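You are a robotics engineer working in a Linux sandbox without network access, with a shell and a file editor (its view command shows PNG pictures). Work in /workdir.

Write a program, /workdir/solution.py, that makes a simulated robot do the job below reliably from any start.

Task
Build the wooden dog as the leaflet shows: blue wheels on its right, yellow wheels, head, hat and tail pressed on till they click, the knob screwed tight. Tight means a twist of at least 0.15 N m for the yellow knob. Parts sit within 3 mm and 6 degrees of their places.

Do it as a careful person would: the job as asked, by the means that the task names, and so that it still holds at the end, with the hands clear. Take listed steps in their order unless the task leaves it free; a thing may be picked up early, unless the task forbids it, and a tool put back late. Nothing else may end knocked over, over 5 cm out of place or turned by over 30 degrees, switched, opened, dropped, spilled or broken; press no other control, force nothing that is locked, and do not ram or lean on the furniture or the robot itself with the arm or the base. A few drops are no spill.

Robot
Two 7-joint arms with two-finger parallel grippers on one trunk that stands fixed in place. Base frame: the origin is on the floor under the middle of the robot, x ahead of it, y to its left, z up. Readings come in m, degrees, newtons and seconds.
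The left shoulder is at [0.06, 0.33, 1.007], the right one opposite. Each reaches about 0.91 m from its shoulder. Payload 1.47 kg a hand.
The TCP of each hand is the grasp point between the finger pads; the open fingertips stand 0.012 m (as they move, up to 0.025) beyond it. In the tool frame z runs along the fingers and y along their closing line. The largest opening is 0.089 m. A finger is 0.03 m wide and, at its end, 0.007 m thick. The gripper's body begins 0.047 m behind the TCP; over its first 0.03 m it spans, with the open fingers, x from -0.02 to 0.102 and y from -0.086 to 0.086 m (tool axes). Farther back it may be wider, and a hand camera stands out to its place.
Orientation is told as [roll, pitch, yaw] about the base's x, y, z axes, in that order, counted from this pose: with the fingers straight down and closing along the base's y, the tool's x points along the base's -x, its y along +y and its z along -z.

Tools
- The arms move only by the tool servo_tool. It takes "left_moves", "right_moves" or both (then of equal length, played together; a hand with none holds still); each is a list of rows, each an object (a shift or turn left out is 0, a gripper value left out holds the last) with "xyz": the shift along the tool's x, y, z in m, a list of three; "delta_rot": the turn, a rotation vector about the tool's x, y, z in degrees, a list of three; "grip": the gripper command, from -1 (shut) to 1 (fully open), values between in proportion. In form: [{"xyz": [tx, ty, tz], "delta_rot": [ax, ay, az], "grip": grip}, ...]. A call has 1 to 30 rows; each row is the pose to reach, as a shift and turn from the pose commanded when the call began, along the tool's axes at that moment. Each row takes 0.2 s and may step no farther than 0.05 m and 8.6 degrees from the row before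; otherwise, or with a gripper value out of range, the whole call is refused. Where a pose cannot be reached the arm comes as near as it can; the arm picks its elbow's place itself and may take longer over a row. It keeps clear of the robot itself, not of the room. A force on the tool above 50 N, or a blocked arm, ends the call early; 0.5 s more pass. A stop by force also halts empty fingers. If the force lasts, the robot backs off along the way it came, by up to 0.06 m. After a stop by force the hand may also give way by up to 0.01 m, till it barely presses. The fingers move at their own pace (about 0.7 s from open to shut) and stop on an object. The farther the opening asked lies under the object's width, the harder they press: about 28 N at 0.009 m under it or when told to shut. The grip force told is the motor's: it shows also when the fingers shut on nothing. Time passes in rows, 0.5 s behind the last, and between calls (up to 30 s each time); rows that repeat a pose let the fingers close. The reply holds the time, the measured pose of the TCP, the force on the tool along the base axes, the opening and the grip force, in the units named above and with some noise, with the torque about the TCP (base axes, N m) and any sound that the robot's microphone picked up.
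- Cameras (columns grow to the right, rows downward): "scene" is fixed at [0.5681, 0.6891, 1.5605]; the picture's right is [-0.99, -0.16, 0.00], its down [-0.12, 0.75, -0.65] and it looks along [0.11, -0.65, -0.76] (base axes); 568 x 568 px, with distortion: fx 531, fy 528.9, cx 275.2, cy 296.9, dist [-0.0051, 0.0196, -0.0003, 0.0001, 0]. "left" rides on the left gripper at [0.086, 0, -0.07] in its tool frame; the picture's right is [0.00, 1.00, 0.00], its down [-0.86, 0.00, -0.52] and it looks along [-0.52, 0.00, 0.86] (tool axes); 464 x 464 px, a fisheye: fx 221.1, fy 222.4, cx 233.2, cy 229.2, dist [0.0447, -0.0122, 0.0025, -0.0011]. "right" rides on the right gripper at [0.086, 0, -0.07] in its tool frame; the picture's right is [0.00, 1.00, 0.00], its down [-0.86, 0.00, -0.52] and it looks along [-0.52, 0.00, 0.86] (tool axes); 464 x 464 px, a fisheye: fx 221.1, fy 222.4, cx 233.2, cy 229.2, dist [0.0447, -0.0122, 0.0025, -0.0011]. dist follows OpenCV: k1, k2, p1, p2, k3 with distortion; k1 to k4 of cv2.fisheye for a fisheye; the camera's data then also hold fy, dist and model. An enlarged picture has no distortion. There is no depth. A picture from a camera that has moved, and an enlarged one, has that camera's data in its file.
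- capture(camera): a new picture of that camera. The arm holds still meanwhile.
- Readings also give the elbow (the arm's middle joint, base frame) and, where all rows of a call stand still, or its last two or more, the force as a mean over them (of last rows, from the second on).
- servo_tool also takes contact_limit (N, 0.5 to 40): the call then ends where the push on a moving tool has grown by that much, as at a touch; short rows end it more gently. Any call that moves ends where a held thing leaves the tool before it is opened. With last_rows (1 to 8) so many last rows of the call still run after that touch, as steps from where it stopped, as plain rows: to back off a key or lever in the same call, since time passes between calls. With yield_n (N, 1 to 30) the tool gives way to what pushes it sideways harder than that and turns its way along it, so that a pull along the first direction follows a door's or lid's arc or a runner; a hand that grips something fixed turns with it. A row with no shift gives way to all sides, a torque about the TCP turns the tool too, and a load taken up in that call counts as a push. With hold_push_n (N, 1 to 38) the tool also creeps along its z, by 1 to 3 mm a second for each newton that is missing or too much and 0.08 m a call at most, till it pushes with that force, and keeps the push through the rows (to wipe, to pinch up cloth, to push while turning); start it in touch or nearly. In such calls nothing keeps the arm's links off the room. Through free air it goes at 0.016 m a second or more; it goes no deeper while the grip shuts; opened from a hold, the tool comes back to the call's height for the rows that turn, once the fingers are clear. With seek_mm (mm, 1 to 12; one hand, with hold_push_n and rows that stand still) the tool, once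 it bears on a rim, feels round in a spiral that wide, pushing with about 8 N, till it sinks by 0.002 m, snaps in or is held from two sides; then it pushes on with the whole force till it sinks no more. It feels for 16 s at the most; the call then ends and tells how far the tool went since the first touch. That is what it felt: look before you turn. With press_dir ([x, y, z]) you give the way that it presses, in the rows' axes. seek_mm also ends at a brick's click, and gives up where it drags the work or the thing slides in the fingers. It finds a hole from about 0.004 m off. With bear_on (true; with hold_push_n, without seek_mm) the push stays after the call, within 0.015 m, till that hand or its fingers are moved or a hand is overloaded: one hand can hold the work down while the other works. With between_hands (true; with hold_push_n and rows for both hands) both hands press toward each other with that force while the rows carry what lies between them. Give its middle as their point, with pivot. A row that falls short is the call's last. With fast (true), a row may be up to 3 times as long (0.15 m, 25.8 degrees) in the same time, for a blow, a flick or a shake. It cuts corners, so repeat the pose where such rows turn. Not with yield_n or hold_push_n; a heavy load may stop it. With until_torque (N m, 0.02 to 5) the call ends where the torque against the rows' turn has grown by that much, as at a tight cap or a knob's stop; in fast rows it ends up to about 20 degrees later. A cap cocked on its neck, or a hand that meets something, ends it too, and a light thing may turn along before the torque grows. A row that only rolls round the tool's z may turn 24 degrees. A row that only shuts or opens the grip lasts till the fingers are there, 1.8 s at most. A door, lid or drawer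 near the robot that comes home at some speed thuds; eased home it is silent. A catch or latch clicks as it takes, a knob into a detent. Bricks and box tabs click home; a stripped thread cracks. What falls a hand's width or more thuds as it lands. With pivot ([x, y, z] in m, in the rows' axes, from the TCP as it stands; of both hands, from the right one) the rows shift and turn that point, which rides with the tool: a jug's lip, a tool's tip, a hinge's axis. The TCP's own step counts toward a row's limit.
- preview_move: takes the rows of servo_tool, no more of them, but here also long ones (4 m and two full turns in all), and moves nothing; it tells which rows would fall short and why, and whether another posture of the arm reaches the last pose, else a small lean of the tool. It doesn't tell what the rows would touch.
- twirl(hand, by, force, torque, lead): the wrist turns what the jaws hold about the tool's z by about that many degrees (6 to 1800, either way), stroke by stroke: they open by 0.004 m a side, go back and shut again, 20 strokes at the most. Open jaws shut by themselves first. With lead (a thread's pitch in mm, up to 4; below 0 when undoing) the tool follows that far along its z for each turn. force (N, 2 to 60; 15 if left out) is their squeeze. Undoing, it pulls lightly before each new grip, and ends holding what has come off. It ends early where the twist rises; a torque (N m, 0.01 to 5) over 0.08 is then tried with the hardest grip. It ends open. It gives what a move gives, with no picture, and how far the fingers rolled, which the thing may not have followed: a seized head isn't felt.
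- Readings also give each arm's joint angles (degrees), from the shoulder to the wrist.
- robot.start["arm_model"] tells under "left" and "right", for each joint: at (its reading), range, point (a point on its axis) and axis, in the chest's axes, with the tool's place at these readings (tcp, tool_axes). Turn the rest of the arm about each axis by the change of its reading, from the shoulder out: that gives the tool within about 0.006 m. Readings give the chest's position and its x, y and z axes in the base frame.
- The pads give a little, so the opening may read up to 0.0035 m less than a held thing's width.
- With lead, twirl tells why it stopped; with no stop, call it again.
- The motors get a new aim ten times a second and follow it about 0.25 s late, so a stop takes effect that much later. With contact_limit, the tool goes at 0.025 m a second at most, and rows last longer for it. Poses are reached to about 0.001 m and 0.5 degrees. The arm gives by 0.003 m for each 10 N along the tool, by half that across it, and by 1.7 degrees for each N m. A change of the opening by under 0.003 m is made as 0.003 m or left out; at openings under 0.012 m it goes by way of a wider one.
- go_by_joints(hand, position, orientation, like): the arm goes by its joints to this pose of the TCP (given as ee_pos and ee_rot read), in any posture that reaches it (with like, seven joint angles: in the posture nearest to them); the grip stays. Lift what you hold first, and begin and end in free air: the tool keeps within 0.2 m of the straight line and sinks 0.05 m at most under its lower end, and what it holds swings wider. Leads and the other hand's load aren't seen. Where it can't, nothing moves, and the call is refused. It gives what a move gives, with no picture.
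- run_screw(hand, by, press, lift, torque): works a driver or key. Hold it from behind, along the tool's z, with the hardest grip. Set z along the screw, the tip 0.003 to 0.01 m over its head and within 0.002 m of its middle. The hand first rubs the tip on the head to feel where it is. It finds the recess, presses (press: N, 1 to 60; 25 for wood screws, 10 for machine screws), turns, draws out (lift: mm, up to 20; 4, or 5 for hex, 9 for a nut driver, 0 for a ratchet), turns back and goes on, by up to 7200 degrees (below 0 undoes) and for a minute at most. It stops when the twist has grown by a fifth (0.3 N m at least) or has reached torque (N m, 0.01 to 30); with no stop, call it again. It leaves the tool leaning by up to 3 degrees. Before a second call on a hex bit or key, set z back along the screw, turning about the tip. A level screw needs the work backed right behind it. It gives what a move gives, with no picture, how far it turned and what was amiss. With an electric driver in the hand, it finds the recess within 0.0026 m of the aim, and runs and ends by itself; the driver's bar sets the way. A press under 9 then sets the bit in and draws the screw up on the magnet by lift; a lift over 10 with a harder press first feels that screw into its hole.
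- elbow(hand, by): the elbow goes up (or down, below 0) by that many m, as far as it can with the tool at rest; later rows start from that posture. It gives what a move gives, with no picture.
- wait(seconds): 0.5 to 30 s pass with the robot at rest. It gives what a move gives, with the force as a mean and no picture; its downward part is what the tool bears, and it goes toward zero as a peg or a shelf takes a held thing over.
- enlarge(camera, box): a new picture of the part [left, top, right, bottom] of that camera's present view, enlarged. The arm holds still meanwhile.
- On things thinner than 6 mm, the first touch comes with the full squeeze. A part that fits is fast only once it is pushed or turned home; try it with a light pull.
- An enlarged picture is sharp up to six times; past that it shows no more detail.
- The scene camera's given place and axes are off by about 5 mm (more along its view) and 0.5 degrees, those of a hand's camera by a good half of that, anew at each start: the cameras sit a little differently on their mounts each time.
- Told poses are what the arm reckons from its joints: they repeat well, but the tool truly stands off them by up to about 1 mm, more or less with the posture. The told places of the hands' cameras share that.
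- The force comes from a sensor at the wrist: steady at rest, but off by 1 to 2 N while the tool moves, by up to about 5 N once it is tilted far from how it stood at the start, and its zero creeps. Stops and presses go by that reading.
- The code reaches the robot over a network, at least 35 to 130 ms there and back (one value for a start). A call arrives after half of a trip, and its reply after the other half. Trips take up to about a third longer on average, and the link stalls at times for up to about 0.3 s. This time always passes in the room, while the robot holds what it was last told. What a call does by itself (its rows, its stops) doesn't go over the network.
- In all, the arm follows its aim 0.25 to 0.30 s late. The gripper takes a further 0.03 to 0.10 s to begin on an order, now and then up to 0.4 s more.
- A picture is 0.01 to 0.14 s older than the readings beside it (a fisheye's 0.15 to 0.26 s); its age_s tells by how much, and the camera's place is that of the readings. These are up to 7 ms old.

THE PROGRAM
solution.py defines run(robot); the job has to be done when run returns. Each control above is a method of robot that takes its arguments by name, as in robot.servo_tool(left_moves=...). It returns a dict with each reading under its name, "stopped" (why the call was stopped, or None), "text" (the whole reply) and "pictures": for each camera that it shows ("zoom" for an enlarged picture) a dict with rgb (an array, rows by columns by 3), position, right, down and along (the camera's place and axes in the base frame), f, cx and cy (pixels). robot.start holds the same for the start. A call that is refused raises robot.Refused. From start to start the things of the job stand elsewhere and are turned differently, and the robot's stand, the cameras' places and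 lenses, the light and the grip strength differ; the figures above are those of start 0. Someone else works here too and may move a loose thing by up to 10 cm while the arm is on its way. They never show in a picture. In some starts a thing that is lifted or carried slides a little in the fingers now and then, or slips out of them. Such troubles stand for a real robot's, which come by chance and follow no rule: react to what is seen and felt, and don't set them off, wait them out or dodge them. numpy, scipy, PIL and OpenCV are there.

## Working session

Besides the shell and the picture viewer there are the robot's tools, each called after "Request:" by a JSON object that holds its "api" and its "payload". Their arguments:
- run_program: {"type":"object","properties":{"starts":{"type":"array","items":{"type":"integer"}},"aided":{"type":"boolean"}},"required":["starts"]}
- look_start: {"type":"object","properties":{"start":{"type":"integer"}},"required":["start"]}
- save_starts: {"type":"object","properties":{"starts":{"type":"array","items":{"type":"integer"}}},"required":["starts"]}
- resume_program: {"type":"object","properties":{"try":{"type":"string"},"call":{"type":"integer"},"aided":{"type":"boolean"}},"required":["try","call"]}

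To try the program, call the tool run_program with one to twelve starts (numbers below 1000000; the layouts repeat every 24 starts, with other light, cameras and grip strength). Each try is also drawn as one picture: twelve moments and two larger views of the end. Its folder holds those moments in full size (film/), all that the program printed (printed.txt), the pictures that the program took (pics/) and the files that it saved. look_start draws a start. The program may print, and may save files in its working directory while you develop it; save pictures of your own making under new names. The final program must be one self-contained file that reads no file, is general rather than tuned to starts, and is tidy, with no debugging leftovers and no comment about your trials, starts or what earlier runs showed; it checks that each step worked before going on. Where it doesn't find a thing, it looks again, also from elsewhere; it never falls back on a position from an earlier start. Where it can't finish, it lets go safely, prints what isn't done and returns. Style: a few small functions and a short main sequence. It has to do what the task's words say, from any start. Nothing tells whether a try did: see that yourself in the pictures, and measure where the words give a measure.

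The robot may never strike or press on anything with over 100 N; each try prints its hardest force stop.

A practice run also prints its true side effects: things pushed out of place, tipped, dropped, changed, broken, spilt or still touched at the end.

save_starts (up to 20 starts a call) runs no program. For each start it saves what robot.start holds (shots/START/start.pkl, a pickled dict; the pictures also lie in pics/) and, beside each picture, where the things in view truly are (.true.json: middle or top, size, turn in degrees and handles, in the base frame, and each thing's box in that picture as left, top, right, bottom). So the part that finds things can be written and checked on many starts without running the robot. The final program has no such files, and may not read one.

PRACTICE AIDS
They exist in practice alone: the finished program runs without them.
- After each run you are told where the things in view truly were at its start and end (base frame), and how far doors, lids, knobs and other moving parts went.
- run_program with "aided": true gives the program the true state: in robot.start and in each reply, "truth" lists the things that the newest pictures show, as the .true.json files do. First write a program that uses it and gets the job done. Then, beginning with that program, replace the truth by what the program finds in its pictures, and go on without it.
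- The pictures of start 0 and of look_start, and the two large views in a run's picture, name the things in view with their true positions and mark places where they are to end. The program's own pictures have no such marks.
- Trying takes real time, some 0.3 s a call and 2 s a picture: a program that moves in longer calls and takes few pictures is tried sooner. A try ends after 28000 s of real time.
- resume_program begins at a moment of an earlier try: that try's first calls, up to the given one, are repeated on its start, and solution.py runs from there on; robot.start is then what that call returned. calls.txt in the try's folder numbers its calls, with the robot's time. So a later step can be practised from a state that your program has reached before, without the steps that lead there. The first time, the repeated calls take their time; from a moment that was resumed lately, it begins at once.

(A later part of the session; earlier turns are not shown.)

```bash
cd /workdir && cat src/c_vision.py src/d_arm.py
```

```text
# ---------------------------------------------------------------- seeing

# Log red/green, log blue/green and brightness of each paint, matt and with a sheen, against those of the wood around it.
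PAINTS = dict(red=[(0.92, 0.08, 0.0)], blue=[(-0.8, 0.8, 0.1)], yellow=[(0.05, -0.82, 0.02)], green=[(-0.95, -0.36, 0.0)],
              gold=[(0.12, -0.72, 0.03), (0.15, -0.5, 0.07)], brown=[(0.33, -0.13, -0.1), (0.29, -0.01, -0.08)],
              white=[(-0.12, 0.27, 0.15)], black=[(-0.12, 0.33, -0.33)])


def likeness(tint, full):
    share = np.clip(tint @ full / (full @ full), 0.85, 1.6)
    return np.clip(1.1 - norm(tint - share[..., None] * full, axis=2) / norm(full) / 0.7, 0, 1)


def sample(image, at):
    return cv2.remap(image, at.astype(np.float32), None, cv2.INTER_LINEAR, borderMode=cv2.BORDER_REPLICATE)


class Picture:
    """An enlarged picture with its camera's pose. 'Placed' solids are pairs of a solid and its pose."""

    def __init__(self, data, pose):
        self.rgb, self.pose = data["rgb"].astype(np.float32), pose
        self.focal, self.centre = data["f"], np.array([data["cx"], data["cy"]])
        logs = np.log(cv2.GaussianBlur(self.rgb, (0, 0), 0.8) + 4)
        tint = np.dstack([logs[..., 0] - logs[..., 1], logs[..., 2] - logs[..., 1], 0.3 * logs.max(2)])
        wood = np.hypot(tint[..., 0] - 0.14, tint[..., 1] + 0.42) < 0.22
        tint -= np.median(tint[wood] if wood.any() else tint[0], axis=0)
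        self.paints = {name: np.max([likeness(tint, np.float32(full)) for full in shades], 0) for name, shades in PAINTS.items()}

    def pixels(self, points):
        seen = carry(inv(self.pose), points)
        return self.centre + self.focal * seen[:, :2] / np.maximum(seen[:, 2:], 1)

    def rays(self, pixels):
        return np.c_[(pixels - self.centre) / self.focal, np.ones(len(pixels))] @ self.pose[:3, :3].T

    def foremost(self, pixels, placed):
        """Which of the placed solids shows at each pixel; one past the last where none does."""
        rays, depths = self.rays(pixels), np.full((len(placed) + 1, len(pixels)), np.inf)
        depths[-1] = 1e6
        for depth, (solid, pose) in zip(depths, placed):
            outline = self.pixels(carry(pose, solid.points))
            near = ((pixels >= outline.min(0)) & (pixels <= outline.max(0))).all(1)
            depth[near] = solid.depth(carry(inv(pose), self.pose[:3, 3]), rays[near] @ pose[:3, :3])
        return depths.argmin(0)

    def outline(self, solid, pose):
        """Points of a solid along its outline, and the outline's outward normals in the picture."""
        flat = self.pixels(carry(pose, solid.points))
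        first = cv2.convexHull(flat.astype(np.float32), returnPoints=False)[:, 0]
        second = np.roll(first, -1)
        sides = flat[second] - flat[first]
        lengths = norm(sides, axis=1) + 1e-9
        along = np.arange(2, min(lengths.sum(), 3000), 4)
        k = np.searchsorted(lengths.cumsum(), along)
        share = ((along - lengths.cumsum()[k]) / lengths[k] + 1)[:, None]
        points = solid.points[first[k]] * (1 - share) + solid.points[second[k]] * share
        return points, sides[k][:, ::-1] * (1, -1) / lengths[k, None]

    def borders(self, solids, pose, others):
        """The outline points that should show as a change of paint, with the paints inside and outside."""
        placed = [(solid, pose) for solid in solids] + others
        paints = np.array([solid.paint for solid, _ in placed] + ["wood"])
        outlines = [self.outline(solid, pose) for solid in solids]
        points, normals = (np.concatenate(column) for column in zip(*outlines))
        owner = np.repeat(np.arange(len(solids)), [len(outline[0]) for outline in outlines])
        pixels = self.pixels(carry(pose, points))
        front = self.foremost(np.concatenate([pixels + d * normals for d in (-3, -0.3, 0.3, 3)]), placed).reshape(4, -1)
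        inner, outer = paints[front[1]], paints[front[2]]
        keep = (front[1] == owner) & (inner != outer) & (paints[front[0]] == inner) & (paints[front[3]] == outer)
        keep &= (np.isin(inner, list(PAINTS)) | np.isin(outer, list(PAINTS))) & (outer != "hand") & (inner != "hand")
        keep &= ((pixels > 5) & (pixels < np.array(self.rgb.shape[1::-1]) - 6)).all(1)
        return [column[keep] for column in (points, pixels, normals, inner, outer)]

    def edges(self, pixels, normals, inner, outer, reach):
        """Where the paint does change, within reach pixels along the normals, and how plainly."""
        steps = np.arange(-reach - 4, reach + 5)
        lines = pixels[:, None] + steps[:, None] * normals[:, None]
        inside = sum(sample(self.paints[name], lines) * ((inner == name) * 1.0 - (outer == name))[:, None] for name in PAINTS)
        drop = cv2.filter2D(inside, -1, np.array([[1, 1, 1, 1, 0, -1, -1, -1, -1]]) / 4)[:, 4:-4]
        found = pixels + ((drop * (1 - 0.3 * (steps[4:-4] / reach) ** 2)).argmax(1) - reach)[:, None] * normals
        fine = np.linspace(-3, 3, 13)
        for _ in range(2):
            change = (np.diff(sample(self.rgb, found[:, None] + fine[:, None] * normals[:, None]), axis=1) ** 2).sum(2) + 1e-6
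            found = found + (change @ (fine[1:] - 0.25) / change.sum(1))[:, None] * normals
        return found, np.clip(2 * drop.max(1) - 0.3, 0, 1)

    def fit(self, solids, pose, spread, others=(), axes=HERE, reaches=(5, 12, 28)):
        """Moves solids onto their edges, by about spread along and round the axes. Gives the pose and the share that fits."""
        frame = axes.copy()
        frame[:3, 3] = carry(pose, solids[0].points.mean(0))
        within = inv(frame) @ pose

        def moved(six):
            return frame @ nudge(six) @ within

        def errors(six, points, found, normals):
            return ((self.pixels(carry(moved(six), points)) - found) * normals).sum(1)

        def misfit(six, edges, weight, scale):
            error = errors(six, *edges) / scale
            return np.r_[six / spread, 0.6 * np.sign(error) * np.sqrt(weight * np.log1p(error ** 2))]

        def attempt(widest):
            six = np.zeros(6)
            for reach in (widest, widest // 2 + 1, widest // 4 + 2, 3):
                points, pixels, normals, inner, outer = self.borders(solids, moved(six), list(others))
                if len(points) < 10:
                    return np.zeros(6), 0.0
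                found, weight = self.edges(pixels, normals, inner, outer, reach)
                edges = points, found, normals
                six = least_squares(misfit, six, x_scale=np.minimum(spread, 1), max_nfev=8, args=(edges, weight, max(reach / 4, 0.8))).x
            return six, np.mean(np.minimum(2 * weight, 1) * (np.abs(errors(six, *edges)) < 1.6))

        six, share = max(map(attempt, reaches), key=lambda result: result[1] - 0.012 * norm(result[0] / spread) ** 2)
        return moved(six), share

    def ground(self, pixel, height):
        ray = self.rays(np.array([pixel]))[0]
        return self.pose[:3, 3] + ray * (height - self.pose[2, 3]) / ray[2]

    def blobs(self, paint):
        """The middle, the size and the area of each patch of a paint, in pixels."""
        mask = cv2.morphologyEx(np.uint8(self.paints[paint] > 0.45), cv2.MORPH_CLOSE, np.ones((5, 5)))
        _, _, boxes, _ = cv2.connectedComponentsWithStats(mask)
        return [(box[:2] + box[2:4] / 2, box[2:4], box[4]) for box in boxes[1:] if box[4] > 25]

    def sketch(self, solids, pose):
        """The solids' paints as they would show, each with a mask, and the pixel of the masks' corner."""
        clouds = sorted(((carry(pose, s.points), s.paint) for s in solids), key=lambda c: -norm(c[0].mean(0) - self.pose[:3, 3]))
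        flats, paints = [self.pixels(points) for points, _ in clouds], [paint for _, paint in clouds]
        low, high = np.concatenate(flats).min(0).astype(int) - 8, np.concatenate(flats).max(0).astype(int) + 9
        drawn = np.zeros(np.minimum(high - low, 900)[::-1], np.uint8)
        for flat, paint in zip(flats, paints):
            cv2.fillConvexPoly(drawn, cv2.convexHull(np.int32(8 * (flat - low))), paints.index(paint) + 1, shift=3)
        return {paint: np.float32(drawn == paints.index(paint) + 1) for paint in set(paints) - {"wood"}}, drawn, low

    def match(self, solids, pose, play):
        """Slides the solids by up to play pixels till they cover their paints best. Gives the likeness and the pose."""
        masks, drawn, corner = self.sketch(solids, pose)
        around = cv2.dilate(np.float32(drawn > 0), np.ones((11, 11))) - 0.7 * masks.pop("hole", 0)
        cover, size = 0, np.add(drawn.shape[::-1], 2 * play)
        for paint, mask in masks.items():
            window = cv2.warpAffine(self.paints[paint], np.float32(np.c_[np.eye(2), play - corner]), size)
            cover += cv2.matchTemplate(window, mask - around * (1 - mask), cv2.TM_CCORR)
        _, best, _, at = cv2.minMaxLoc(cover / (sum(mask.sum() for mask in masks.values()) + 1))
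        middle = carry(pose, solids[0].points.mean(0))
        return best, shift(*self.ground(self.pixels(middle[None])[0] + at - play, middle[2]) - middle) @ pose

    def erase(self, thing):
        _, drawn, corner = self.sketch(thing.solids, thing.pose)
        hidden = cv2.warpAffine(cv2.dilate(drawn, np.ones((5, 5))), np.float32(np.c_[np.eye(2), corner]), self.rgb.shape[1::-1])
        for paint in self.paints.values():
            paint[hidden > 0] = 0

    def shows(self, points):
        pixels = self.pixels(points)
        return ((pixels > 0) & (pixels < np.array(self.rgb.shape[1::-1]) - 1)).all(1)


# ---------------------------------------------------------------- the arms

OPEN, SLACK = 88.9, 14


def finger_reach(opening):
    """How far the fingertips stand beyond the TCP."""
    return np.sqrt(55 ** 2 - (opening / 2 - 9) ** 2) - 30


def hand_boxes(narrow, wide):
    """The room that the hand takes up, in tool axes, while its fingers go from one opening to the other."""
    tip, inner, outer = finger_reach(narrow), narrow / 2, wide / 2
    finger = [((-15.5, inner, tip - 12), (15.5, outer + 7.5, tip)), ((-15.5, inner, tip - 42), (15.5, outer + 13, tip - 12)),
              ((-15, inner, tip - 58), (15, outer + 28, tip - 42)), ((-15, inner, -95), (15, outer + 48, tip - 58))]
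    mirrored = [(np.multiply(low, (1, -1, 1)), np.multiply(high, (1, -1, 1))) for low, high in finger]
    return finger + mirrored + [((-24, -51, -82), (32, 51, -45)), ((-57, -45, -135), (40, 45, -82)),
                                ((40, -16, -100), (114, 16, -64)), ((-45, -45, -260), (45, 45, -135))]


def box_points(low, high, spacing=14):
    ticks = [np.linspace(a, b, int(abs(b - a) / spacing) + 2) for a, b in zip(low, high)]
    grid = np.stack(np.meshgrid(*ticks), -1).reshape(-1, 3)
    return grid[((grid == low) | (grid == high)).any(1)]


def hand_points(narrow, wide):
    return np.concatenate([box_points(low, high, 6 if high[2] > -25 else 14) for low, high in hand_boxes(narrow, wide)])


class Arm:
    def __init__(self, robot, side):
        self.robot, self.side, self.reading, self.held, self.hold = robot, side, robot.start, None, HERE
        model, chest = robot.start["arm_model"][side], np.array(robot.start["chest position"])
        self.at, self.range = np.radians(model["at"]), np.radians(model["range"])
        self.points, self.axes = 1000 * (model["point"] + chest), np.array(model["axis"])
        self.tool = shift(*1000 * (model["tcp"] + chest))
        self.tool[:3, :3] = Rotation.from_matrix(np.transpose(model["tool_axes"])).as_matrix()
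        self.shoulder, self.sign = self.points[1], np.sign(self.points[1, 1])
        self.lens = robot.start["pictures"][side]
        camera = shift(*1000 * np.array(self.lens["position"]))
        camera[:3, :3] = Rotation.from_matrix(np.transpose([self.lens[axis] for axis in ("right", "down", "along")])).as_matrix()
        self.mount = inv(self.pose) @ camera

    def __getitem__(self, name):
        return np.array(self.reading[f"{self.side}_{name}"])

    @property
    def pose(self):
        pose = shift(*1000 * self["ee_pos"])
        pose[:3, :3] = Rotation.from_euler("xyz", self["ee_rot"], degrees=True).as_matrix()
        return pose @ DOWN

    @property
    def opening(self):
        return 1000 * float(self["opening"])

    def forward(self, q):
        """For rows of joint angles: the tool's axes and place, and each joint's point and axis."""
        R, t, points, axes = np.tile(np.eye(3), (len(q), 1, 1)), np.zeros((len(q), 3)), [], []
        for j in range(7):
            points.append(R @ self.points[j] + t)
            axes.append(R @ self.axes[j])
            R = R @ Rotation.from_rotvec(np.outer(q[:, j] - self.at[j], self.axes[j])).as_matrix()
            t = points[-1] - R @ self.points[j]
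        return R @ self.tool[:3, :3], R @ self.tool[:3, 3] + t, np.stack(points, 1), np.stack(axes, 1)

    def posture(self, pose):
        """Easy joint angles (radians) for a pose of the tool, or None."""
        q = np.radians([[0, 20, 0, 90, 0, 60, 0], [-40, 40, 50, 90, -45, 60, 0], [40, 40, -50, 90, 45, 60, 0],
                        [0, 30, 0, 100, 0, -45, 0]])
        wrist = pose[:3, 3] - 247 * pose[:3, 2] - self.shoulder
        q[:, 0] += np.arctan2(wrist[1], wrist[0])
        q[:, [0, 2, 4]] *= np.sign(self.axes[0][2])
        R, t, points, axes = self.forward(q)
        twist = Rotation.from_matrix(pose[:3, :3] @ R.transpose(0, 2, 1)).as_quat()
        q[:, 6] += 2 * np.arctan2((twist[:, :3] * axes[:, 6]).sum(1), twist[:, 3])
        for _ in range(25):
            R, t, points, axes = self.forward(q)
            miss = np.hstack([pose[:3, 3] - t, 200 * Rotation.from_matrix(pose[:3, :3] @ R.transpose(0, 2, 1)).as_rotvec()])
            J = np.concatenate([np.cross(axes, t[:, None] - points), 200 * axes], 2)
            JJ = J.transpose(0, 2, 1) @ J
            change = (J @ np.linalg.solve(JJ + 200 * np.eye(6), miss[..., None]))[..., 0]
            q = q + change / np.maximum(1, 2 * np.abs(change).max(1, keepdims=True))
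        q = (q + np.pi) % (2 * np.pi) - np.pi
        room = np.degrees(np.minimum(q - self.range[:, 0], self.range[:, 1] - q).min(1))
        cost = 3 / np.maximum(room, 1) + 20 / np.sqrt(np.abs(np.linalg.eigvalsh(JJ)[:, 0]) + 1) - points[:, 3, 2] / 500
        cost[(norm(miss, axis=1) > 0.5) | (room < 5)] = np.inf
        return q[cost.argmin()] if np.isfinite(cost.min()) else None

    def strain(self, poses):
        """A rough cost of poses of the tool: stretched out, leaning far over, or with the wrist wound up."""
        wrist = poses[..., :3, 3] - 247 * poses[..., :3, 2] - self.shoulder
        length = norm(wrist, axis=-1)
        ahead = (wrist * poses[..., :3, 2]).sum(-1) / length
        spare = 645 + 76 * np.sqrt(1 - ahead ** 2) - length
        cost = 20 / np.maximum(spare, 1) + 0.15 * (1 - (wrist * poses[..., :3, 0]).sum(-1) / length) ** 2
        cost += 2 * (1 + poses[..., 2, 2]) ** 2 + 4 * np.minimum(ahead, 0) ** 2
        return np.where((spare > 12) & (length > 270) & (poses[..., 2, 2] < -0.35), cost, np.inf)

    def way(self, goal):
        """Poses along the straight line to the goal, turning the way round that the wrist allows."""
        def bearing(place):
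            return np.degrees(np.arctan2(*(place - self.shoulder)[1::-1])) + 180

        def numbers(pose):
            lean = np.cross(pose[:3, 2], Z)
            lean *= np.degrees(np.arctan2(norm(lean), -pose[2, 2])) / (norm(lean) + 1e-12)
            yaw = apart(HERE, turn(-lean) @ pose @ DOWN)[5]
            return np.r_[pose[:3, 3], lean, (yaw - bearing(pose[:3, 3]) + 180) % 360 - 180]

        ends = numbers(self.pose), numbers(goal)
        count = int(np.abs((ends[1] - ends[0]) / (30, 30, 30, 12, 12, 12, 12)).max()) + 2
        return np.array([nudge(n[:6]) @ turn(Z, n[6] + bearing(n[:3])) @ DOWN for n in np.linspace(*ends, count)])

    def note(self, reading):
        """Takes in a reply; what the hand holds rides along. Gives the reason of a stop."""
        self.reading = reading
        if self.held:
            self.held.pose = self.pose @ inv(self.hold)
        return reading["stopped"]

    def rows(self, rows, **options):
        return self.note(self.robot.servo_tool(**{self.side + "_moves": rows}, **options))

    def follow(self, poses, pace=35, **options):
        """Takes the tool through the poses along straight lines and lets it rest. Gives the reason of a stop."""
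        path = [self.pose]
        for pose in poses:
            start, step = path[-1], apart(path[-1], pose)
            count = int(max(norm(step[:3]) / pace, norm(step[3:]) / 7)) + 1
            path += [start @ nudge(step * (i + 1) / count) for i in range(count)]
        for first in range(0, len(path) - 1, 20):
            steps = [apart(path[first], pose) for pose in path[first + 1:first + 21]]
            rows = [dict(xyz=list(step[:3] / 1000), delta_rot=list(step[3:])) for step in steps]
            if self.rows(rows + rows[-1:], **options):
                return self.reading["stopped"]

    def go(self, *poses, pace=35, within=0.5):
        """Like follow, through free air, and makes sure of the last pose."""
        for _ in range(4):
            if self.follow(poses, pace):
                raise Failed(f"the {self.side} arm was stopped: {self.reading['stopped']}")
            poses = poses[-1:]
            if self.miss(poses[0]) < within:
                return
        if self.miss(poses[0]) > within + 2:
            raise Failed(f"the {self.side} arm fell short")

    def miss(self, pose):
        return norm(apart(self.pose, pose) * (1, 1, 1, 1.5, 1.5, 1.5))

    def descend(self, by, pace=1.5, newtons=3):
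        """Goes straight down till the tool touches something. Gives the reason of a stop."""
        return self.follow([shift(z=-by) @ self.pose], pace, contact_limit=newtons)

    def jump(self, pose):
        like = self.posture(pose)
        try:
            self.note(self.robot.go_by_joints(
                hand=self.side, position=list(pose[:3, 3] / 1000), **({} if like is None else dict(like=list(np.degrees(like)))),
                orientation=list(Rotation.from_matrix((pose @ DOWN)[:3, :3]).as_euler("xyz", degrees=True))))
        except self.robot.Refused as refusal:
            raise Failed(f"the {self.side} arm found no way: {refusal}")

    def grip(self, opening):
        self.rows([dict(grip=float(np.clip(2 * opening / OPEN - 1, -1, 1)))] * 2)

    def push(self, newtons, rows=8, **options):
        """Pushes straight down with that force."""
        return self.rows([dict(xyz=[0, 0, 0])] * rows, hold_push_n=newtons, press_dir=list(-self.pose[2, :3]), **options)

    def placed(self):
        return [(block("hand", low, high), self.pose) for low, high in hand_boxes(self.opening - 1, self.opening + 3)[:9]]

    def picture(self, box):
        self.note(self.robot.wait(seconds=0.5))
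        return Picture(self.robot.enlarge(camera=self.side, box=box)["pictures"]["zoom"], self.pose @ self.mount)

    def look(self, points):
        """A picture of the part of the fisheye's view that holds the points."""
        seen = carry(inv(self.pose @ self.mount), points)
        aside = norm(seen[:, :2], axis=1, keepdims=True) + 1e-9
        flat = np.clip(self.lens["f"] * np.arctan2(aside, seen[:, 2:]) * seen[:, :2] / aside, (-150, -210), (150, 110))
        half = np.clip(np.ptp(flat, axis=0).max() / 2 + 8, 64, 150)
        middle = np.clip((flat.min(0) + flat.max(0)) / 2, half - 215, 215 - half) + (self.lens["cx"], self.lens["cy"])
        return self.picture(np.r_[middle.round() - round(half), middle.round() + round(half)].astype(int).tolist())

    def calibrate(self):
        """Finds the camera's true place on the hand from a picture of the open fingertips."""
        outline = (13.3, 12), (15.3, 10), (15.3, -25)
        tips = [Solid("black", [(end * x, side * (self.opening / 2 + y), z) for end in (-1, 1) for y in (1, 7.4) for x, z in outline])
                for side in (-1, 1)]
        rest = [(block("hand", (-20, side * 49, -60), (20, side * 70, -4)), self.pose) for side in (-1, 1)]
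        rest.append((block("hand", (-20, -70, -80), (20, 70, -15)), self.pose))
        picture = self.look(carry(self.pose, np.array([(0, -64, 10), (0, 64, 10)])))
        pose, share = picture.fit(tips, self.pose, (5, 5, 5, 0.01, 0.01, 0.01), rest, reaches=(12, 28, 48))
        if share > 0.62:
            self.mount = inv(pose) @ picture.pose
        return share > 0.62
```

```bash
cd /workdir && cat src/e_bench.py src/f_search.py src/g_shop.py
```

```text
# ---------------------------------------------------------------- the bench

TABLE, TRAY_FLOOR, TRAY_RIM, TRAY_HALF = 705, 710, 719, np.array([135, 150])
CORNER, SIZE = np.array([250, -850]), (1700, 900)


def cells(points):
    """The row and the column of points in the bench's maps, which have a cell for each square mm."""
    at = np.rint(points[..., :2] - CORNER).astype(np.int32)
    return np.clip(at[..., 1], 0, SIZE[0] - 1), np.clip(at[..., 0], 0, SIZE[1] - 1)


def covered(points):
    mask = np.zeros(SIZE, np.uint8)
    cv2.fillConvexPoly(mask, cv2.convexHull(np.stack(cells(points)[::-1], 1)), 1)
    return mask > 0


def tray_corners(tray, inset=0):
    return carry(tray, np.array([(x, y, 0) for x in (-1, 1) for y in (-1, 1)]) * np.r_[TRAY_HALF - inset, 0])


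class Bench:
    """The trays and the things on the table, and where they leave room."""

    def __init__(self, trays):
        self.things, self.ground = [], np.full(SIZE, TABLE, np.float32)
        for tray in trays:
            self.ground[covered(tray_corners(tray))] = TRAY_RIM
            self.ground[covered(tray_corners(tray, 6))] = TRAY_FLOOR
        corners = np.concatenate([tray_corners(tray) for tray in trays])
        self.usable = covered(np.r_[corners, corners + (-15, 215, 0)])
        self.back, self.middle = corners[:, 0].max(), corners[:, :2].mean(0)

    def near(self, place):
        return self.back - 370 < place[0] < self.back + 70

    def heights(self, without=()):
        """The height of the bench's top, with a wall for the toys and the leaflet that stand behind the parts."""
        behind = np.arange(SIZE[1]) + CORNER[0] - max([self.back] + [thing.middle()[0] + 40 for thing in self.things])
        heights = np.maximum(self.ground, TABLE + np.float32(np.interp(behind, (8, 10, 40, 110), (0, 65, 75, 280))))
        for thing in self.things:
            for solid, pose in thing.placed() if thing not in without else ():
                points = carry(pose, solid.points)
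                under = covered(points)
                heights[under] = np.maximum(heights[under], points[:, 2].max())
        return heights

    def widened(self, margins, without=()):
        heights = self.heights(without)
        return np.dstack([cv2.dilate(heights, cv2.getStructuringElement(cv2.MORPH_ELLIPSE, (2 * m + 1,) * 2)) for m in margins])

    def settle(self, thing, pose):
        """The pose, moved up or down till the thing rests on the table or the tray under its middle."""
        points = thing.points(pose)
        floor = TRAY_FLOOR if np.median(self.ground[cells(points)]) > TABLE else TABLE
        return shift(z=floor - points[:, 2].min()) @ pose

    def sites(self, half, wish, without=(), reserved=False):
        """Frames on a flat floor with a free rectangle of that half size round them, and their costs."""
        blocked = (self.heights(without) > TRAY_FLOOR) | ~self.usable | reserved
        room = cv2.distanceTransform(np.uint8(~blocked), cv2.DIST_L2, 5)
        places = np.array([(x, y, 0) for x in range(380, 840, 8) for y in range(-560, 761, 8)], float)
        places = places[room[cells(places)] > min(half)]
        places[:, 2] = self.ground[cells(places)]
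        patch, frames, costs = box_points((-half[0], -half[1], 0), (*half, 0), 8)[::2], [], []
        for yaw in range(0, 360, 15 if half[0] != half[1] else 30):
            spare = room[cells(places[:, None] + carry(turn(Z, yaw), patch))].min(1)
            cost = np.where(spare > 4, 10 / (spare + 0.1) + norm(places[:, :2] - wish, axis=1) / 150, np.inf)
            while np.isfinite(cost).any():
                frames.append(shift(*places[cost.argmin()]) @ turn(Z, yaw))
                costs.append(cost.min())
                cost[norm(places - frames[-1][:3, 3], axis=1) < 70] = np.inf
        best = np.argsort(costs)[:120]
        return np.reshape(frames, (-1, 4, 4))[best], np.array(costs)[best]


def lifts(heights, poses, points):
    """How far each pose would have to rise for its points to clear each map of heights."""
    result = np.empty((len(poses), heights.shape[2]))
    for i in range(0, len(poses), 200):
        some = poses[i:i + 200].astype(np.float32)
        cloud = points.astype(np.float32) @ some[:, :3, :3].transpose(0, 2, 1) + some[:, None, :3, 3]
        result[i:i + 200] = (heights[cells(cloud)] - cloud[..., 2:]).max(1)
    return result


@cache
def grips_of(pinch, straight):
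    """The poses of the tool in a part's frame that pinch it, with their widths and costs."""
    grips = []
    for frame, width, yaws, extra in PINCHES[pinch]:
        for tilt in (0, 15, -15, 30, -30, 45, -45, 60, -60, 68, -68, 95, -95, 135, -135):
            for aside, depth, cost in ((0, 11, 0), (0, 7.5, 0.1), (0, 4, 0.3), (0, 1, 1), (0, -1.5, 3), (7, 4, 0.6), (-7, 4, 0.6),
                                       (10, 4, 1.2), (-10, 4, 1.2)):
                tool = turn(Y, tilt) @ DOWN @ shift(aside, 0, depth - finger_reach(width))
                grips += [(frame @ turn(Z, yaw) @ tool, width, extra + cost + abs(tilt) / 100) for yaw in yaws]
    grips = [grip for grip in grips if not straight or (grip[0][2, 2] < -0.99 and norm(grip[0][:2, 3]) < 1)]
    return [np.array(column) for column in zip(*grips)]


def transfers(arms, heights, pinch, stages, straight=False):
    """The grips that suit a thing at each stage of some courses, their widths, and the cost for each arm, course and grip."""
    grips, widths, costs = grips_of(pinch, straight)
    for stage in stages:
        poses = np.reshape(stage, (-1, 1, 4, 4)) @ grips
        costs = costs + np.array([arm.strain(poses) for arm in arms])
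        poses = np.broadcast_to(poses, costs.shape[1:] + (4, 4))
        for width in set(widths):
            some = np.isfinite(costs).any(0) & (widths == width)
            unique, index = np.unique(poses[some].round(2) + 0.0, axis=0, return_inverse=True)
            touching = lifts(heights, unique, hand_points(width, width + SLACK)) > -1.5
            costs[:, some] += np.where(touching, (np.inf, 2, 0.7, 0.2), 0).sum(1)[index.ravel()]
        some = np.isfinite(costs).any((0, 1))
        grips, widths, costs = grips[some], widths[some], costs[..., some]
    return grips, widths, costs


# ---------------------------------------------------------------- finding things

RESTING, HELD = (6, 6, 0.7, 0.3, 0.3, 6), (2.5, 0.4, 2.5, 0.6, 2, 0.6)


def find_trays(pictures):
    """Lays the pictures flat on the rims' plane and looks on each side for a rectangle of edges of a tray's size."""
    places = np.stack(np.meshgrid(np.arange(400.0, 920), np.arange(-700.0, 700), TRAY_RIM), -1).reshape(-1, 3)
    edges, weights = 0, 1e-6
    for picture in pictures:
        flat = sample(np.log(picture.rgb.sum(2) + 12), picture.pixels(places).reshape(1400, -1, 2))
        ridge = [np.clip(-cv2.Sobel(cv2.GaussianBlur(flat, (0, 0), 1.5), -1, *way), 0, 0.06) for way in ((2, 0), (0, 2))]
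        weight = (picture.shows(places) * np.exp(-norm(places[:, :2] - picture.pose[:2, 3], axis=1) / 150)).reshape(1400, -1, 1)
        edges, weights = edges + weight * np.dstack(ridge), weights + weight
    edges, best = np.float32(edges / weights), {}
    for yaw in range(-20, 21):
        corners, sides = tray_corners(shift(190, 190) @ turn(Z, yaw), 2)[:, :2], np.zeros((2, 381, 381), np.uint8)
        for way, a, b in ((0, 0, 1), (0, 2, 3), (1, 0, 2), (1, 1, 3)):
            cv2.line(sides[way], np.int32(8 * corners[a]), np.int32(8 * corners[b]), 255, 2, cv2.LINE_AA, 3)
        match = cv2.matchTemplate(edges, np.float32(np.dstack(sides)), cv2.TM_CCORR)
        for first in (0, 510):
            _, score, _, (x, y) = cv2.minMaxLoc(match[first:first + 510])
            best[first] = max(best.get(first, ()), (score, x + 590, y + first - 510, yaw))
    return [shift(x, y) @ turn(Z, yaw) for _, x, y, yaw in best.values()]


def guesses(picture, bench, thing):
    """Poses in which the thing would look like one of the picture's patches of its paint, with their odds."""
    middle, (usual, fallen) = shift(*-thing.solids[0].points.mean(0)), RESTS[thing.kind]
    for centre, size, area in picture.blobs(thing.solids[0].paint):
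        for i, rest in enumerate(usual + fallen):
            pose = bench.settle(thing, shift(*picture.ground(centre, TRAY_RIM)) @ rest @ middle)
            place = picture.ground(centre, (pose @ inv(middle))[2, 3])
            masks, drawn, _ = picture.sketch(thing.solids, pose)
            if not bench.near(place) or area < 0.25 * masks[thing.solids[0].paint].sum():
                continue
            play = int(np.clip((size.max() - min(drawn.shape)) / 2 + 14, 8, 60))
            for yaw in range(0, 360, 12) if thing.kind in CORNERED or abs(rest[2, 2]) < 0.9 else [0]:
                cover, pose = picture.match(thing.solids, shift(*place) @ turn(Z, yaw) @ rest @ middle, play)
                yield cover, 1 if i < len(usual) else 0.85, bench.settle(thing, pose), picture


def search(pictures, bench, thing, others=(), near=None):
    """The pose that suits the pictures best, and how well it does, from 0 to 1."""
    def rating(pose):
        seen = [picture for picture in pictures if picture.shows(thing.points(pose)).mean() > 0.9]
        weights = [np.exp(-norm(picture.pose[:2, 3] - pose[:2, 3]) / 150) for picture in seen]
        return np.average([picture.match(thing.solids, pose, 2)[0] for picture in seen], weights=weights) if seen else 0

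    found = [guess for picture in pictures for guess in guesses(picture, bench, thing)
             if near is None or norm(thing.points(guess[2]).mean(0) - thing.points(near).mean(0)) < 45]
    if near is not None:
        found.append((1, 1, near, pictures[0]))
    tried, results = {1: [], 0.85: []}, [(0.0, thing.pose)]
    for _, odds, pose, picture in sorted(found, key=lambda guess: -guess[0]):
        if len(tried[odds]) < 4 and all(np.abs(apart(pose, other)).max() > 20 for other in tried[odds]):
            tried[odds].append(pose)
            pose, share = picture.fit(thing.solids, pose, RESTING, others, reaches=(5, 12))
            results.append((odds * (0.7 * rating(pose) + 0.3 * share), pose))
    score, pose = max(results, key=lambda result: result[0])
    return pose, score


# ---------------------------------------------------------------- handling things

MARGINS, FOUND = (1, 3, 6, 11), 0.35


class Workshop:
    """The arms, what they know of the bench, and the handling of one thing at a time."""

    def __init__(self, robot):
        self.arms, self.bench, self.dog, self.surveys = [Arm(robot, "left"), Arm(robot, "right")], None, Thing("body"), 0
        self.loose = [Thing(kind) for kind in ("head", "saddle", "blue wheel", "blue wheel", "yellow wheel", "yellow wheel",
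                                               "drum", "ears", "collar", "knob", "hat", "tail")]

    def prepare(self):
        for arm in self.arms:
            for x, y, lean in ((660, 300, 45), (640, 480, 45), (600, 220, 35)):
                arm.jump(shift(x, y * arm.sign, 900) @ turn(Z, 180) @ turn(Y, lean) @ DOWN)
                if arm.calibrate():
                    break
            arm.jump(self.outlook(arm))

    def outlook(self, arm, y=430, x=530):
        return shift(x, y * arm.sign, 1000) @ turn(Z, 180) @ turn(Y, 14) @ DOWN

    def park(self, arm):
        if arm.miss(self.outlook(arm)) > 15:
            self.fly(arm, self.outlook(arm))

    def survey(self):
        """Finds the trays and all things from four outlooks, which change from one survey to the next."""
        x, y = ((530, 0), (490, 50), (570, -40))[self.surveys % 3]
        self.surveys, pictures = self.surveys + 1, []
        for arm in self.arms:
            self.park(arm)
        for arm in self.arms:
            for outlook in (self.outlook(arm, 140 + y, x), self.outlook(arm, 430 + y, x)):
                arm.go(outlook, within=5)
                pictures.append(arm.picture([100, 24, 366, 290]))
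        self.bench = Bench(find_trays(pictures))
        for thing in [self.dog] + self.loose:
            pose, score = search(pictures, self.bench, thing)
            if score > FOUND:
                thing.pose = pose
                self.bench.things.append(thing)
                for picture in pictures:
                    picture.erase(thing)

    def parts(self, kind):
        parts = [thing for thing in self.loose if thing.kind == kind and thing in self.bench.things]
        if not parts or self.dog not in self.bench.things:
            raise Failed(f"the {kind if not parts else 'body'} is not to be seen")
        return parts

    def fly(self, arm, pose):
        """Takes the hand up, over everything, and to the pose or above it."""
        points, way = hand_points(arm.opening, arm.opening), arm.way(pose)
        if arm.held:
            own = arm.held.points(HERE)
            points = np.r_[points, carry(inv(arm.hold), box_points(own.min(0), own.max(0)))]
        top = max([TRAY_RIM] + [thing.points()[:, 2].max() for thing in self.loose if thing is not arm.held])
        heights = np.maximum(self.bench.widened([15], [arm.held]), top)
        level = (way[:, 2, 3] + lifts(heights, way, points)[:, 0]).max() + 12
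        way[:, 2, 3] = np.maximum(way[:, 2, 3], level)
        if arm.follow(way):
            raise Failed(f"the {arm.side} arm was stopped: {arm.reading['stopped']}")
        if arm.miss(way[-1]) > 12:
            arm.follow([shift(z=max(level + 70 - arm.pose[2, 3], 0)) @ arm.pose])
            arm.jump(shift(z=max(level + 70 - way[-1][2, 3], 0)) @ way[-1])

    def reach(self, arm, pose):
        """Brings the tool to a pose from above, feeling its way down. The other arm keeps out of the way."""
        self.park(self.arms[arm is self.arms[0]])
        self.fly(arm, pose)
        arm.go(shift(z=arm.pose[2, 3] - pose[2, 3]) @ pose, within=1.5)
        if arm.pose[2, 3] > pose[2, 3] + 1 and arm.follow([pose], 5, contact_limit=6):
            raise Failed(f"the {arm.side} hand met something on its way down")

    def others(self, arm, thing):
        near = [other for other in self.bench.things if other is not thing and norm(other.middle() - thing.middle()) < 240]
        return arm.placed() + [placed for other in near for placed in other.placed()]

    def inspect(self, thing):
        """Finds a thing anew from close by, if need be from a second side."""
        above = shift(*thing.middle()[:2], max(thing.points()[:, 2].max(), 755) + 55)
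        views = np.array([above @ turn(Z, yaw) @ turn(Y, lean) @ DOWN @ shift(-25) for yaw in range(0, 360, 30) for lean in (0, 25, 45)])
        costs = np.array([arm.strain(views) + 0.002 * arm.miss(above @ DOWN) for arm in self.arms])
        for _ in range(2):
            a, v = np.unravel_index(costs.argmin(), costs.shape)
            if np.isinf(costs[a, v]):
                break
            self.reach(self.arms[a], views[v])
            picture = self.arms[a].look(np.concatenate([thing.points() + (x, y, 0) for x in (-15, 15) for y in (-15, 15)]))
            pose, score = search([picture], self.bench, thing, self.others(self.arms[a], thing), thing.pose)
            if score > FOUND + 0.1:
                thing.pose = pose
                return
            costs[:, views[:, :3, 0] @ views[v, :3, 0] > 0.3] = np.inf
        raise Failed(f"the {thing.kind} is not where it was")

    def locate(self, arm, thing, *spreads, axes=HERE):
        """Fits a thing to a new picture, with ever wider spreads till it fits well."""
        picture, best = arm.look(thing.points()), (0, None)
        for spread in spreads:
            pose, share = picture.fit(thing.solids, thing.pose, spread, self.others(arm, thing), axes)
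            best = (share, pose) if share > best[0] + 0.05 else best
            if best[0] > 0.8:
                break
        if best[0] < 0.45:
            raise Failed(f"the {thing.kind} is not where it should be")
        thing.pose = best[1]

    def measure_hold(self, arm):
        self.locate(arm, arm.held, HELD, np.multiply(HELD, (2.5, 1, 2.5, 2, 5, 2)), axes=arm.pose)
        arm.hold = inv(arm.held.pose) @ arm.pose

    def plan(self, thing, stages, costs=0, pinch=None, straight=False):
        """The best arm, grip, width and course for taking a thing through the stages, or None."""
        grips, widths, total = transfers(self.arms, self.bench.widened(MARGINS, [thing]), pinch or thing.pinch(), stages, straight)
        total = total + np.reshape(costs, (-1, 1))
        for i in np.argsort(total, axis=None)[:80]:
            a, k, g = np.unravel_index(i, total.shape)
            course = [stage if stage.ndim == 2 else stage[k] for stage in stages]
            if np.isfinite(total[a, k, g]) and all(self.arms[a].posture(pose @ grips[g]) is not None for pose in course):
                return self.arms[a], grips[g], widths[g], course

    def pick(self, thing, arm, grip, width, course):
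        arm.grip(width + SLACK)
        self.reach(arm, course[0] @ grip)
        arm.grip(0)
        if not -4.5 < arm.opening - width < 3:
            raise Failed(f"the grip on the {thing.kind} missed")
        arm.held, arm.hold = thing, inv(thing.pose) @ course[0] @ grip
        return arm, course[-1]

    def fetch(self, thing, goals, straight=False):
        """Picks a thing up so that it can go to one of the goals. Gives the arm and that goal."""
        for _ in range(4):
            self.inspect(thing)
            righted = goals[0][2, :3] @ thing.pose[2, :3] > 0.9
            plan = righted and self.plan(thing, [thing.pose, goals], straight=straight)
            if plan:
                return self.pick(thing, *plan)
            self.set_down(*self.pick(thing, *self.halfway(thing, goals[0], straight)))
        raise Failed(f"the {thing.kind} cannot be brought to its place")

    def ease(self, thing, pinch, stages, arms=None, straight=False):
        """For each course through the stages, the least cost of taking a thing along it."""
        return transfers(arms or self.arms, self.bench.widened(MARGINS, [thing]), pinch, stages, straight)[2].min((0, 2), initial=12)

    def halfway(self, thing, goal, straight):
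        """A plan to set a thing down in the open, as near the right way up as may be, where it is easier to take on."""
        half = (100, 55) if thing is self.dog else (np.ptp(thing.points(HERE), axis=0).max() / 2 + 12,) * 2
        frames, costs = self.bench.sites(half, (self.bench.middle[0] - 70, (goal[1, 3] + thing.pose[1, 3]) / 2), [thing])
        centre = shift(*-thing.solids[0].points.mean(0))
        for rest in sorted(sum(RESTS[thing.kind], []), key=lambda rest: -rest[2, :3] @ goal[2, :3]) if len(frames) else ():
            if (rest - thing.pose)[2, :3] @ goal[2, :3] < -0.05:
                break
            poses, righted = (np.array([self.bench.settle(thing, frame @ way @ centre) for frame in frames]) for way in (rest, HERE))
            onward = goal if rest[2, :3] @ goal[2, :3] > 0.9 else righted
            plan = self.plan(thing, [thing.pose, poses], costs + self.ease(thing, thing.pinch(rest), [poses, onward], straight=straight))
            if plan:
                return plan
        raise Failed(f"there is no way to take the {thing.kind}")

    def set_down(self, arm, goal):
        self.reach(arm, shift(z=25) @ goal @ arm.hold)
        self.measure_hold(arm)
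        arm.go(shift(z=22) @ goal @ arm.hold, within=1)
        if not arm.descend(17, 4, 4):
            arm.go(shift(z=5) @ goal @ arm.hold)
            arm.descend(7, 1)
        if arm.held.pose[2, 3] > goal[2, 3] + 3:
            raise Failed(f"the {arm.held.kind} met something on its way down")
        arm.held.pose = shift(z=goal[2, 3] - arm.held.pose[2, 3]) @ arm.held.pose
        self.release(arm)

    def release(self, arm):
        arm.held = None
        arm.grip(arm.opening + SLACK)
        arm.go(shift(z=45) @ arm.pose, pace=15, within=8)

    def sink(self, arm, goal, entry, short=2.5):
        """Lowers the held thing's hole over its peg to within short of the goal, feeling round if it bears on the rim."""
        arm.go(shift(z=arm.held.pose[2, 3] - goal[2, 3]) @ goal @ arm.hold, within=1)
        arm.descend(arm.held.pose[2, 3] - goal[2, 3] - entry - 3, 3)
        arm.go(shift(z=max(entry + 3, arm.held.pose[2, 3] - goal[2, 3])) @ goal @ arm.hold, within=0.35)
        for _ in range(3):
            arm.descend(arm.held.pose[2, 3] - goal[2, 3] + 1.5)
            if arm.held.pose[2, 3] - goal[2, 3] < short:
                return
            arm.push(10, 3, seek_mm=3)
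        raise Failed(f"the {arm.held.kind} does not go on")

    def tidy_up(self):
        """After a mishap: sets down what a hand still holds, and frees both hands."""
        for arm in self.arms:
            thing = arm.held
            if thing and arm.opening > 3:
                arm.follow([shift(z=70) @ arm.pose], 10)
                try:
                    self.set_down(arm, self.resting_place(arm))
                except Failed:
                    arm.descend(arm.held.points()[:, 2].min() - TABLE, 3)
            arm.held = None
            arm.grip(min(arm.opening + SLACK, OPEN))
            arm.follow([shift(z=max(900 - arm.pose[2, 3], 0)) @ arm.pose], 15)

    def resting_place(self, arm):
        """A free place, near by, for the held thing as it hangs in the hand."""
        thing = arm.held
        frames, _ = self.bench.sites((np.ptp(thing.points(HERE), axis=0).max() / 2 + 10,) * 2, thing.middle()[:2], [thing])
        poses = np.array([self.bench.settle(thing, shift(*frame[:3, 3] - thing.middle()) @ thing.pose) for frame in frames] + [thing.pose])
        clear = lifts(self.bench.widened([4], [thing]), poses @ arm.hold, hand_points(arm.opening, arm.opening + SLACK))[:, 0] < 0
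        for pose in poses[:-1][(clear & np.isfinite(arm.strain(poses @ arm.hold)))[:-1]]:
            return pose
        raise Failed(f"there is no room for the {thing.kind}")
```

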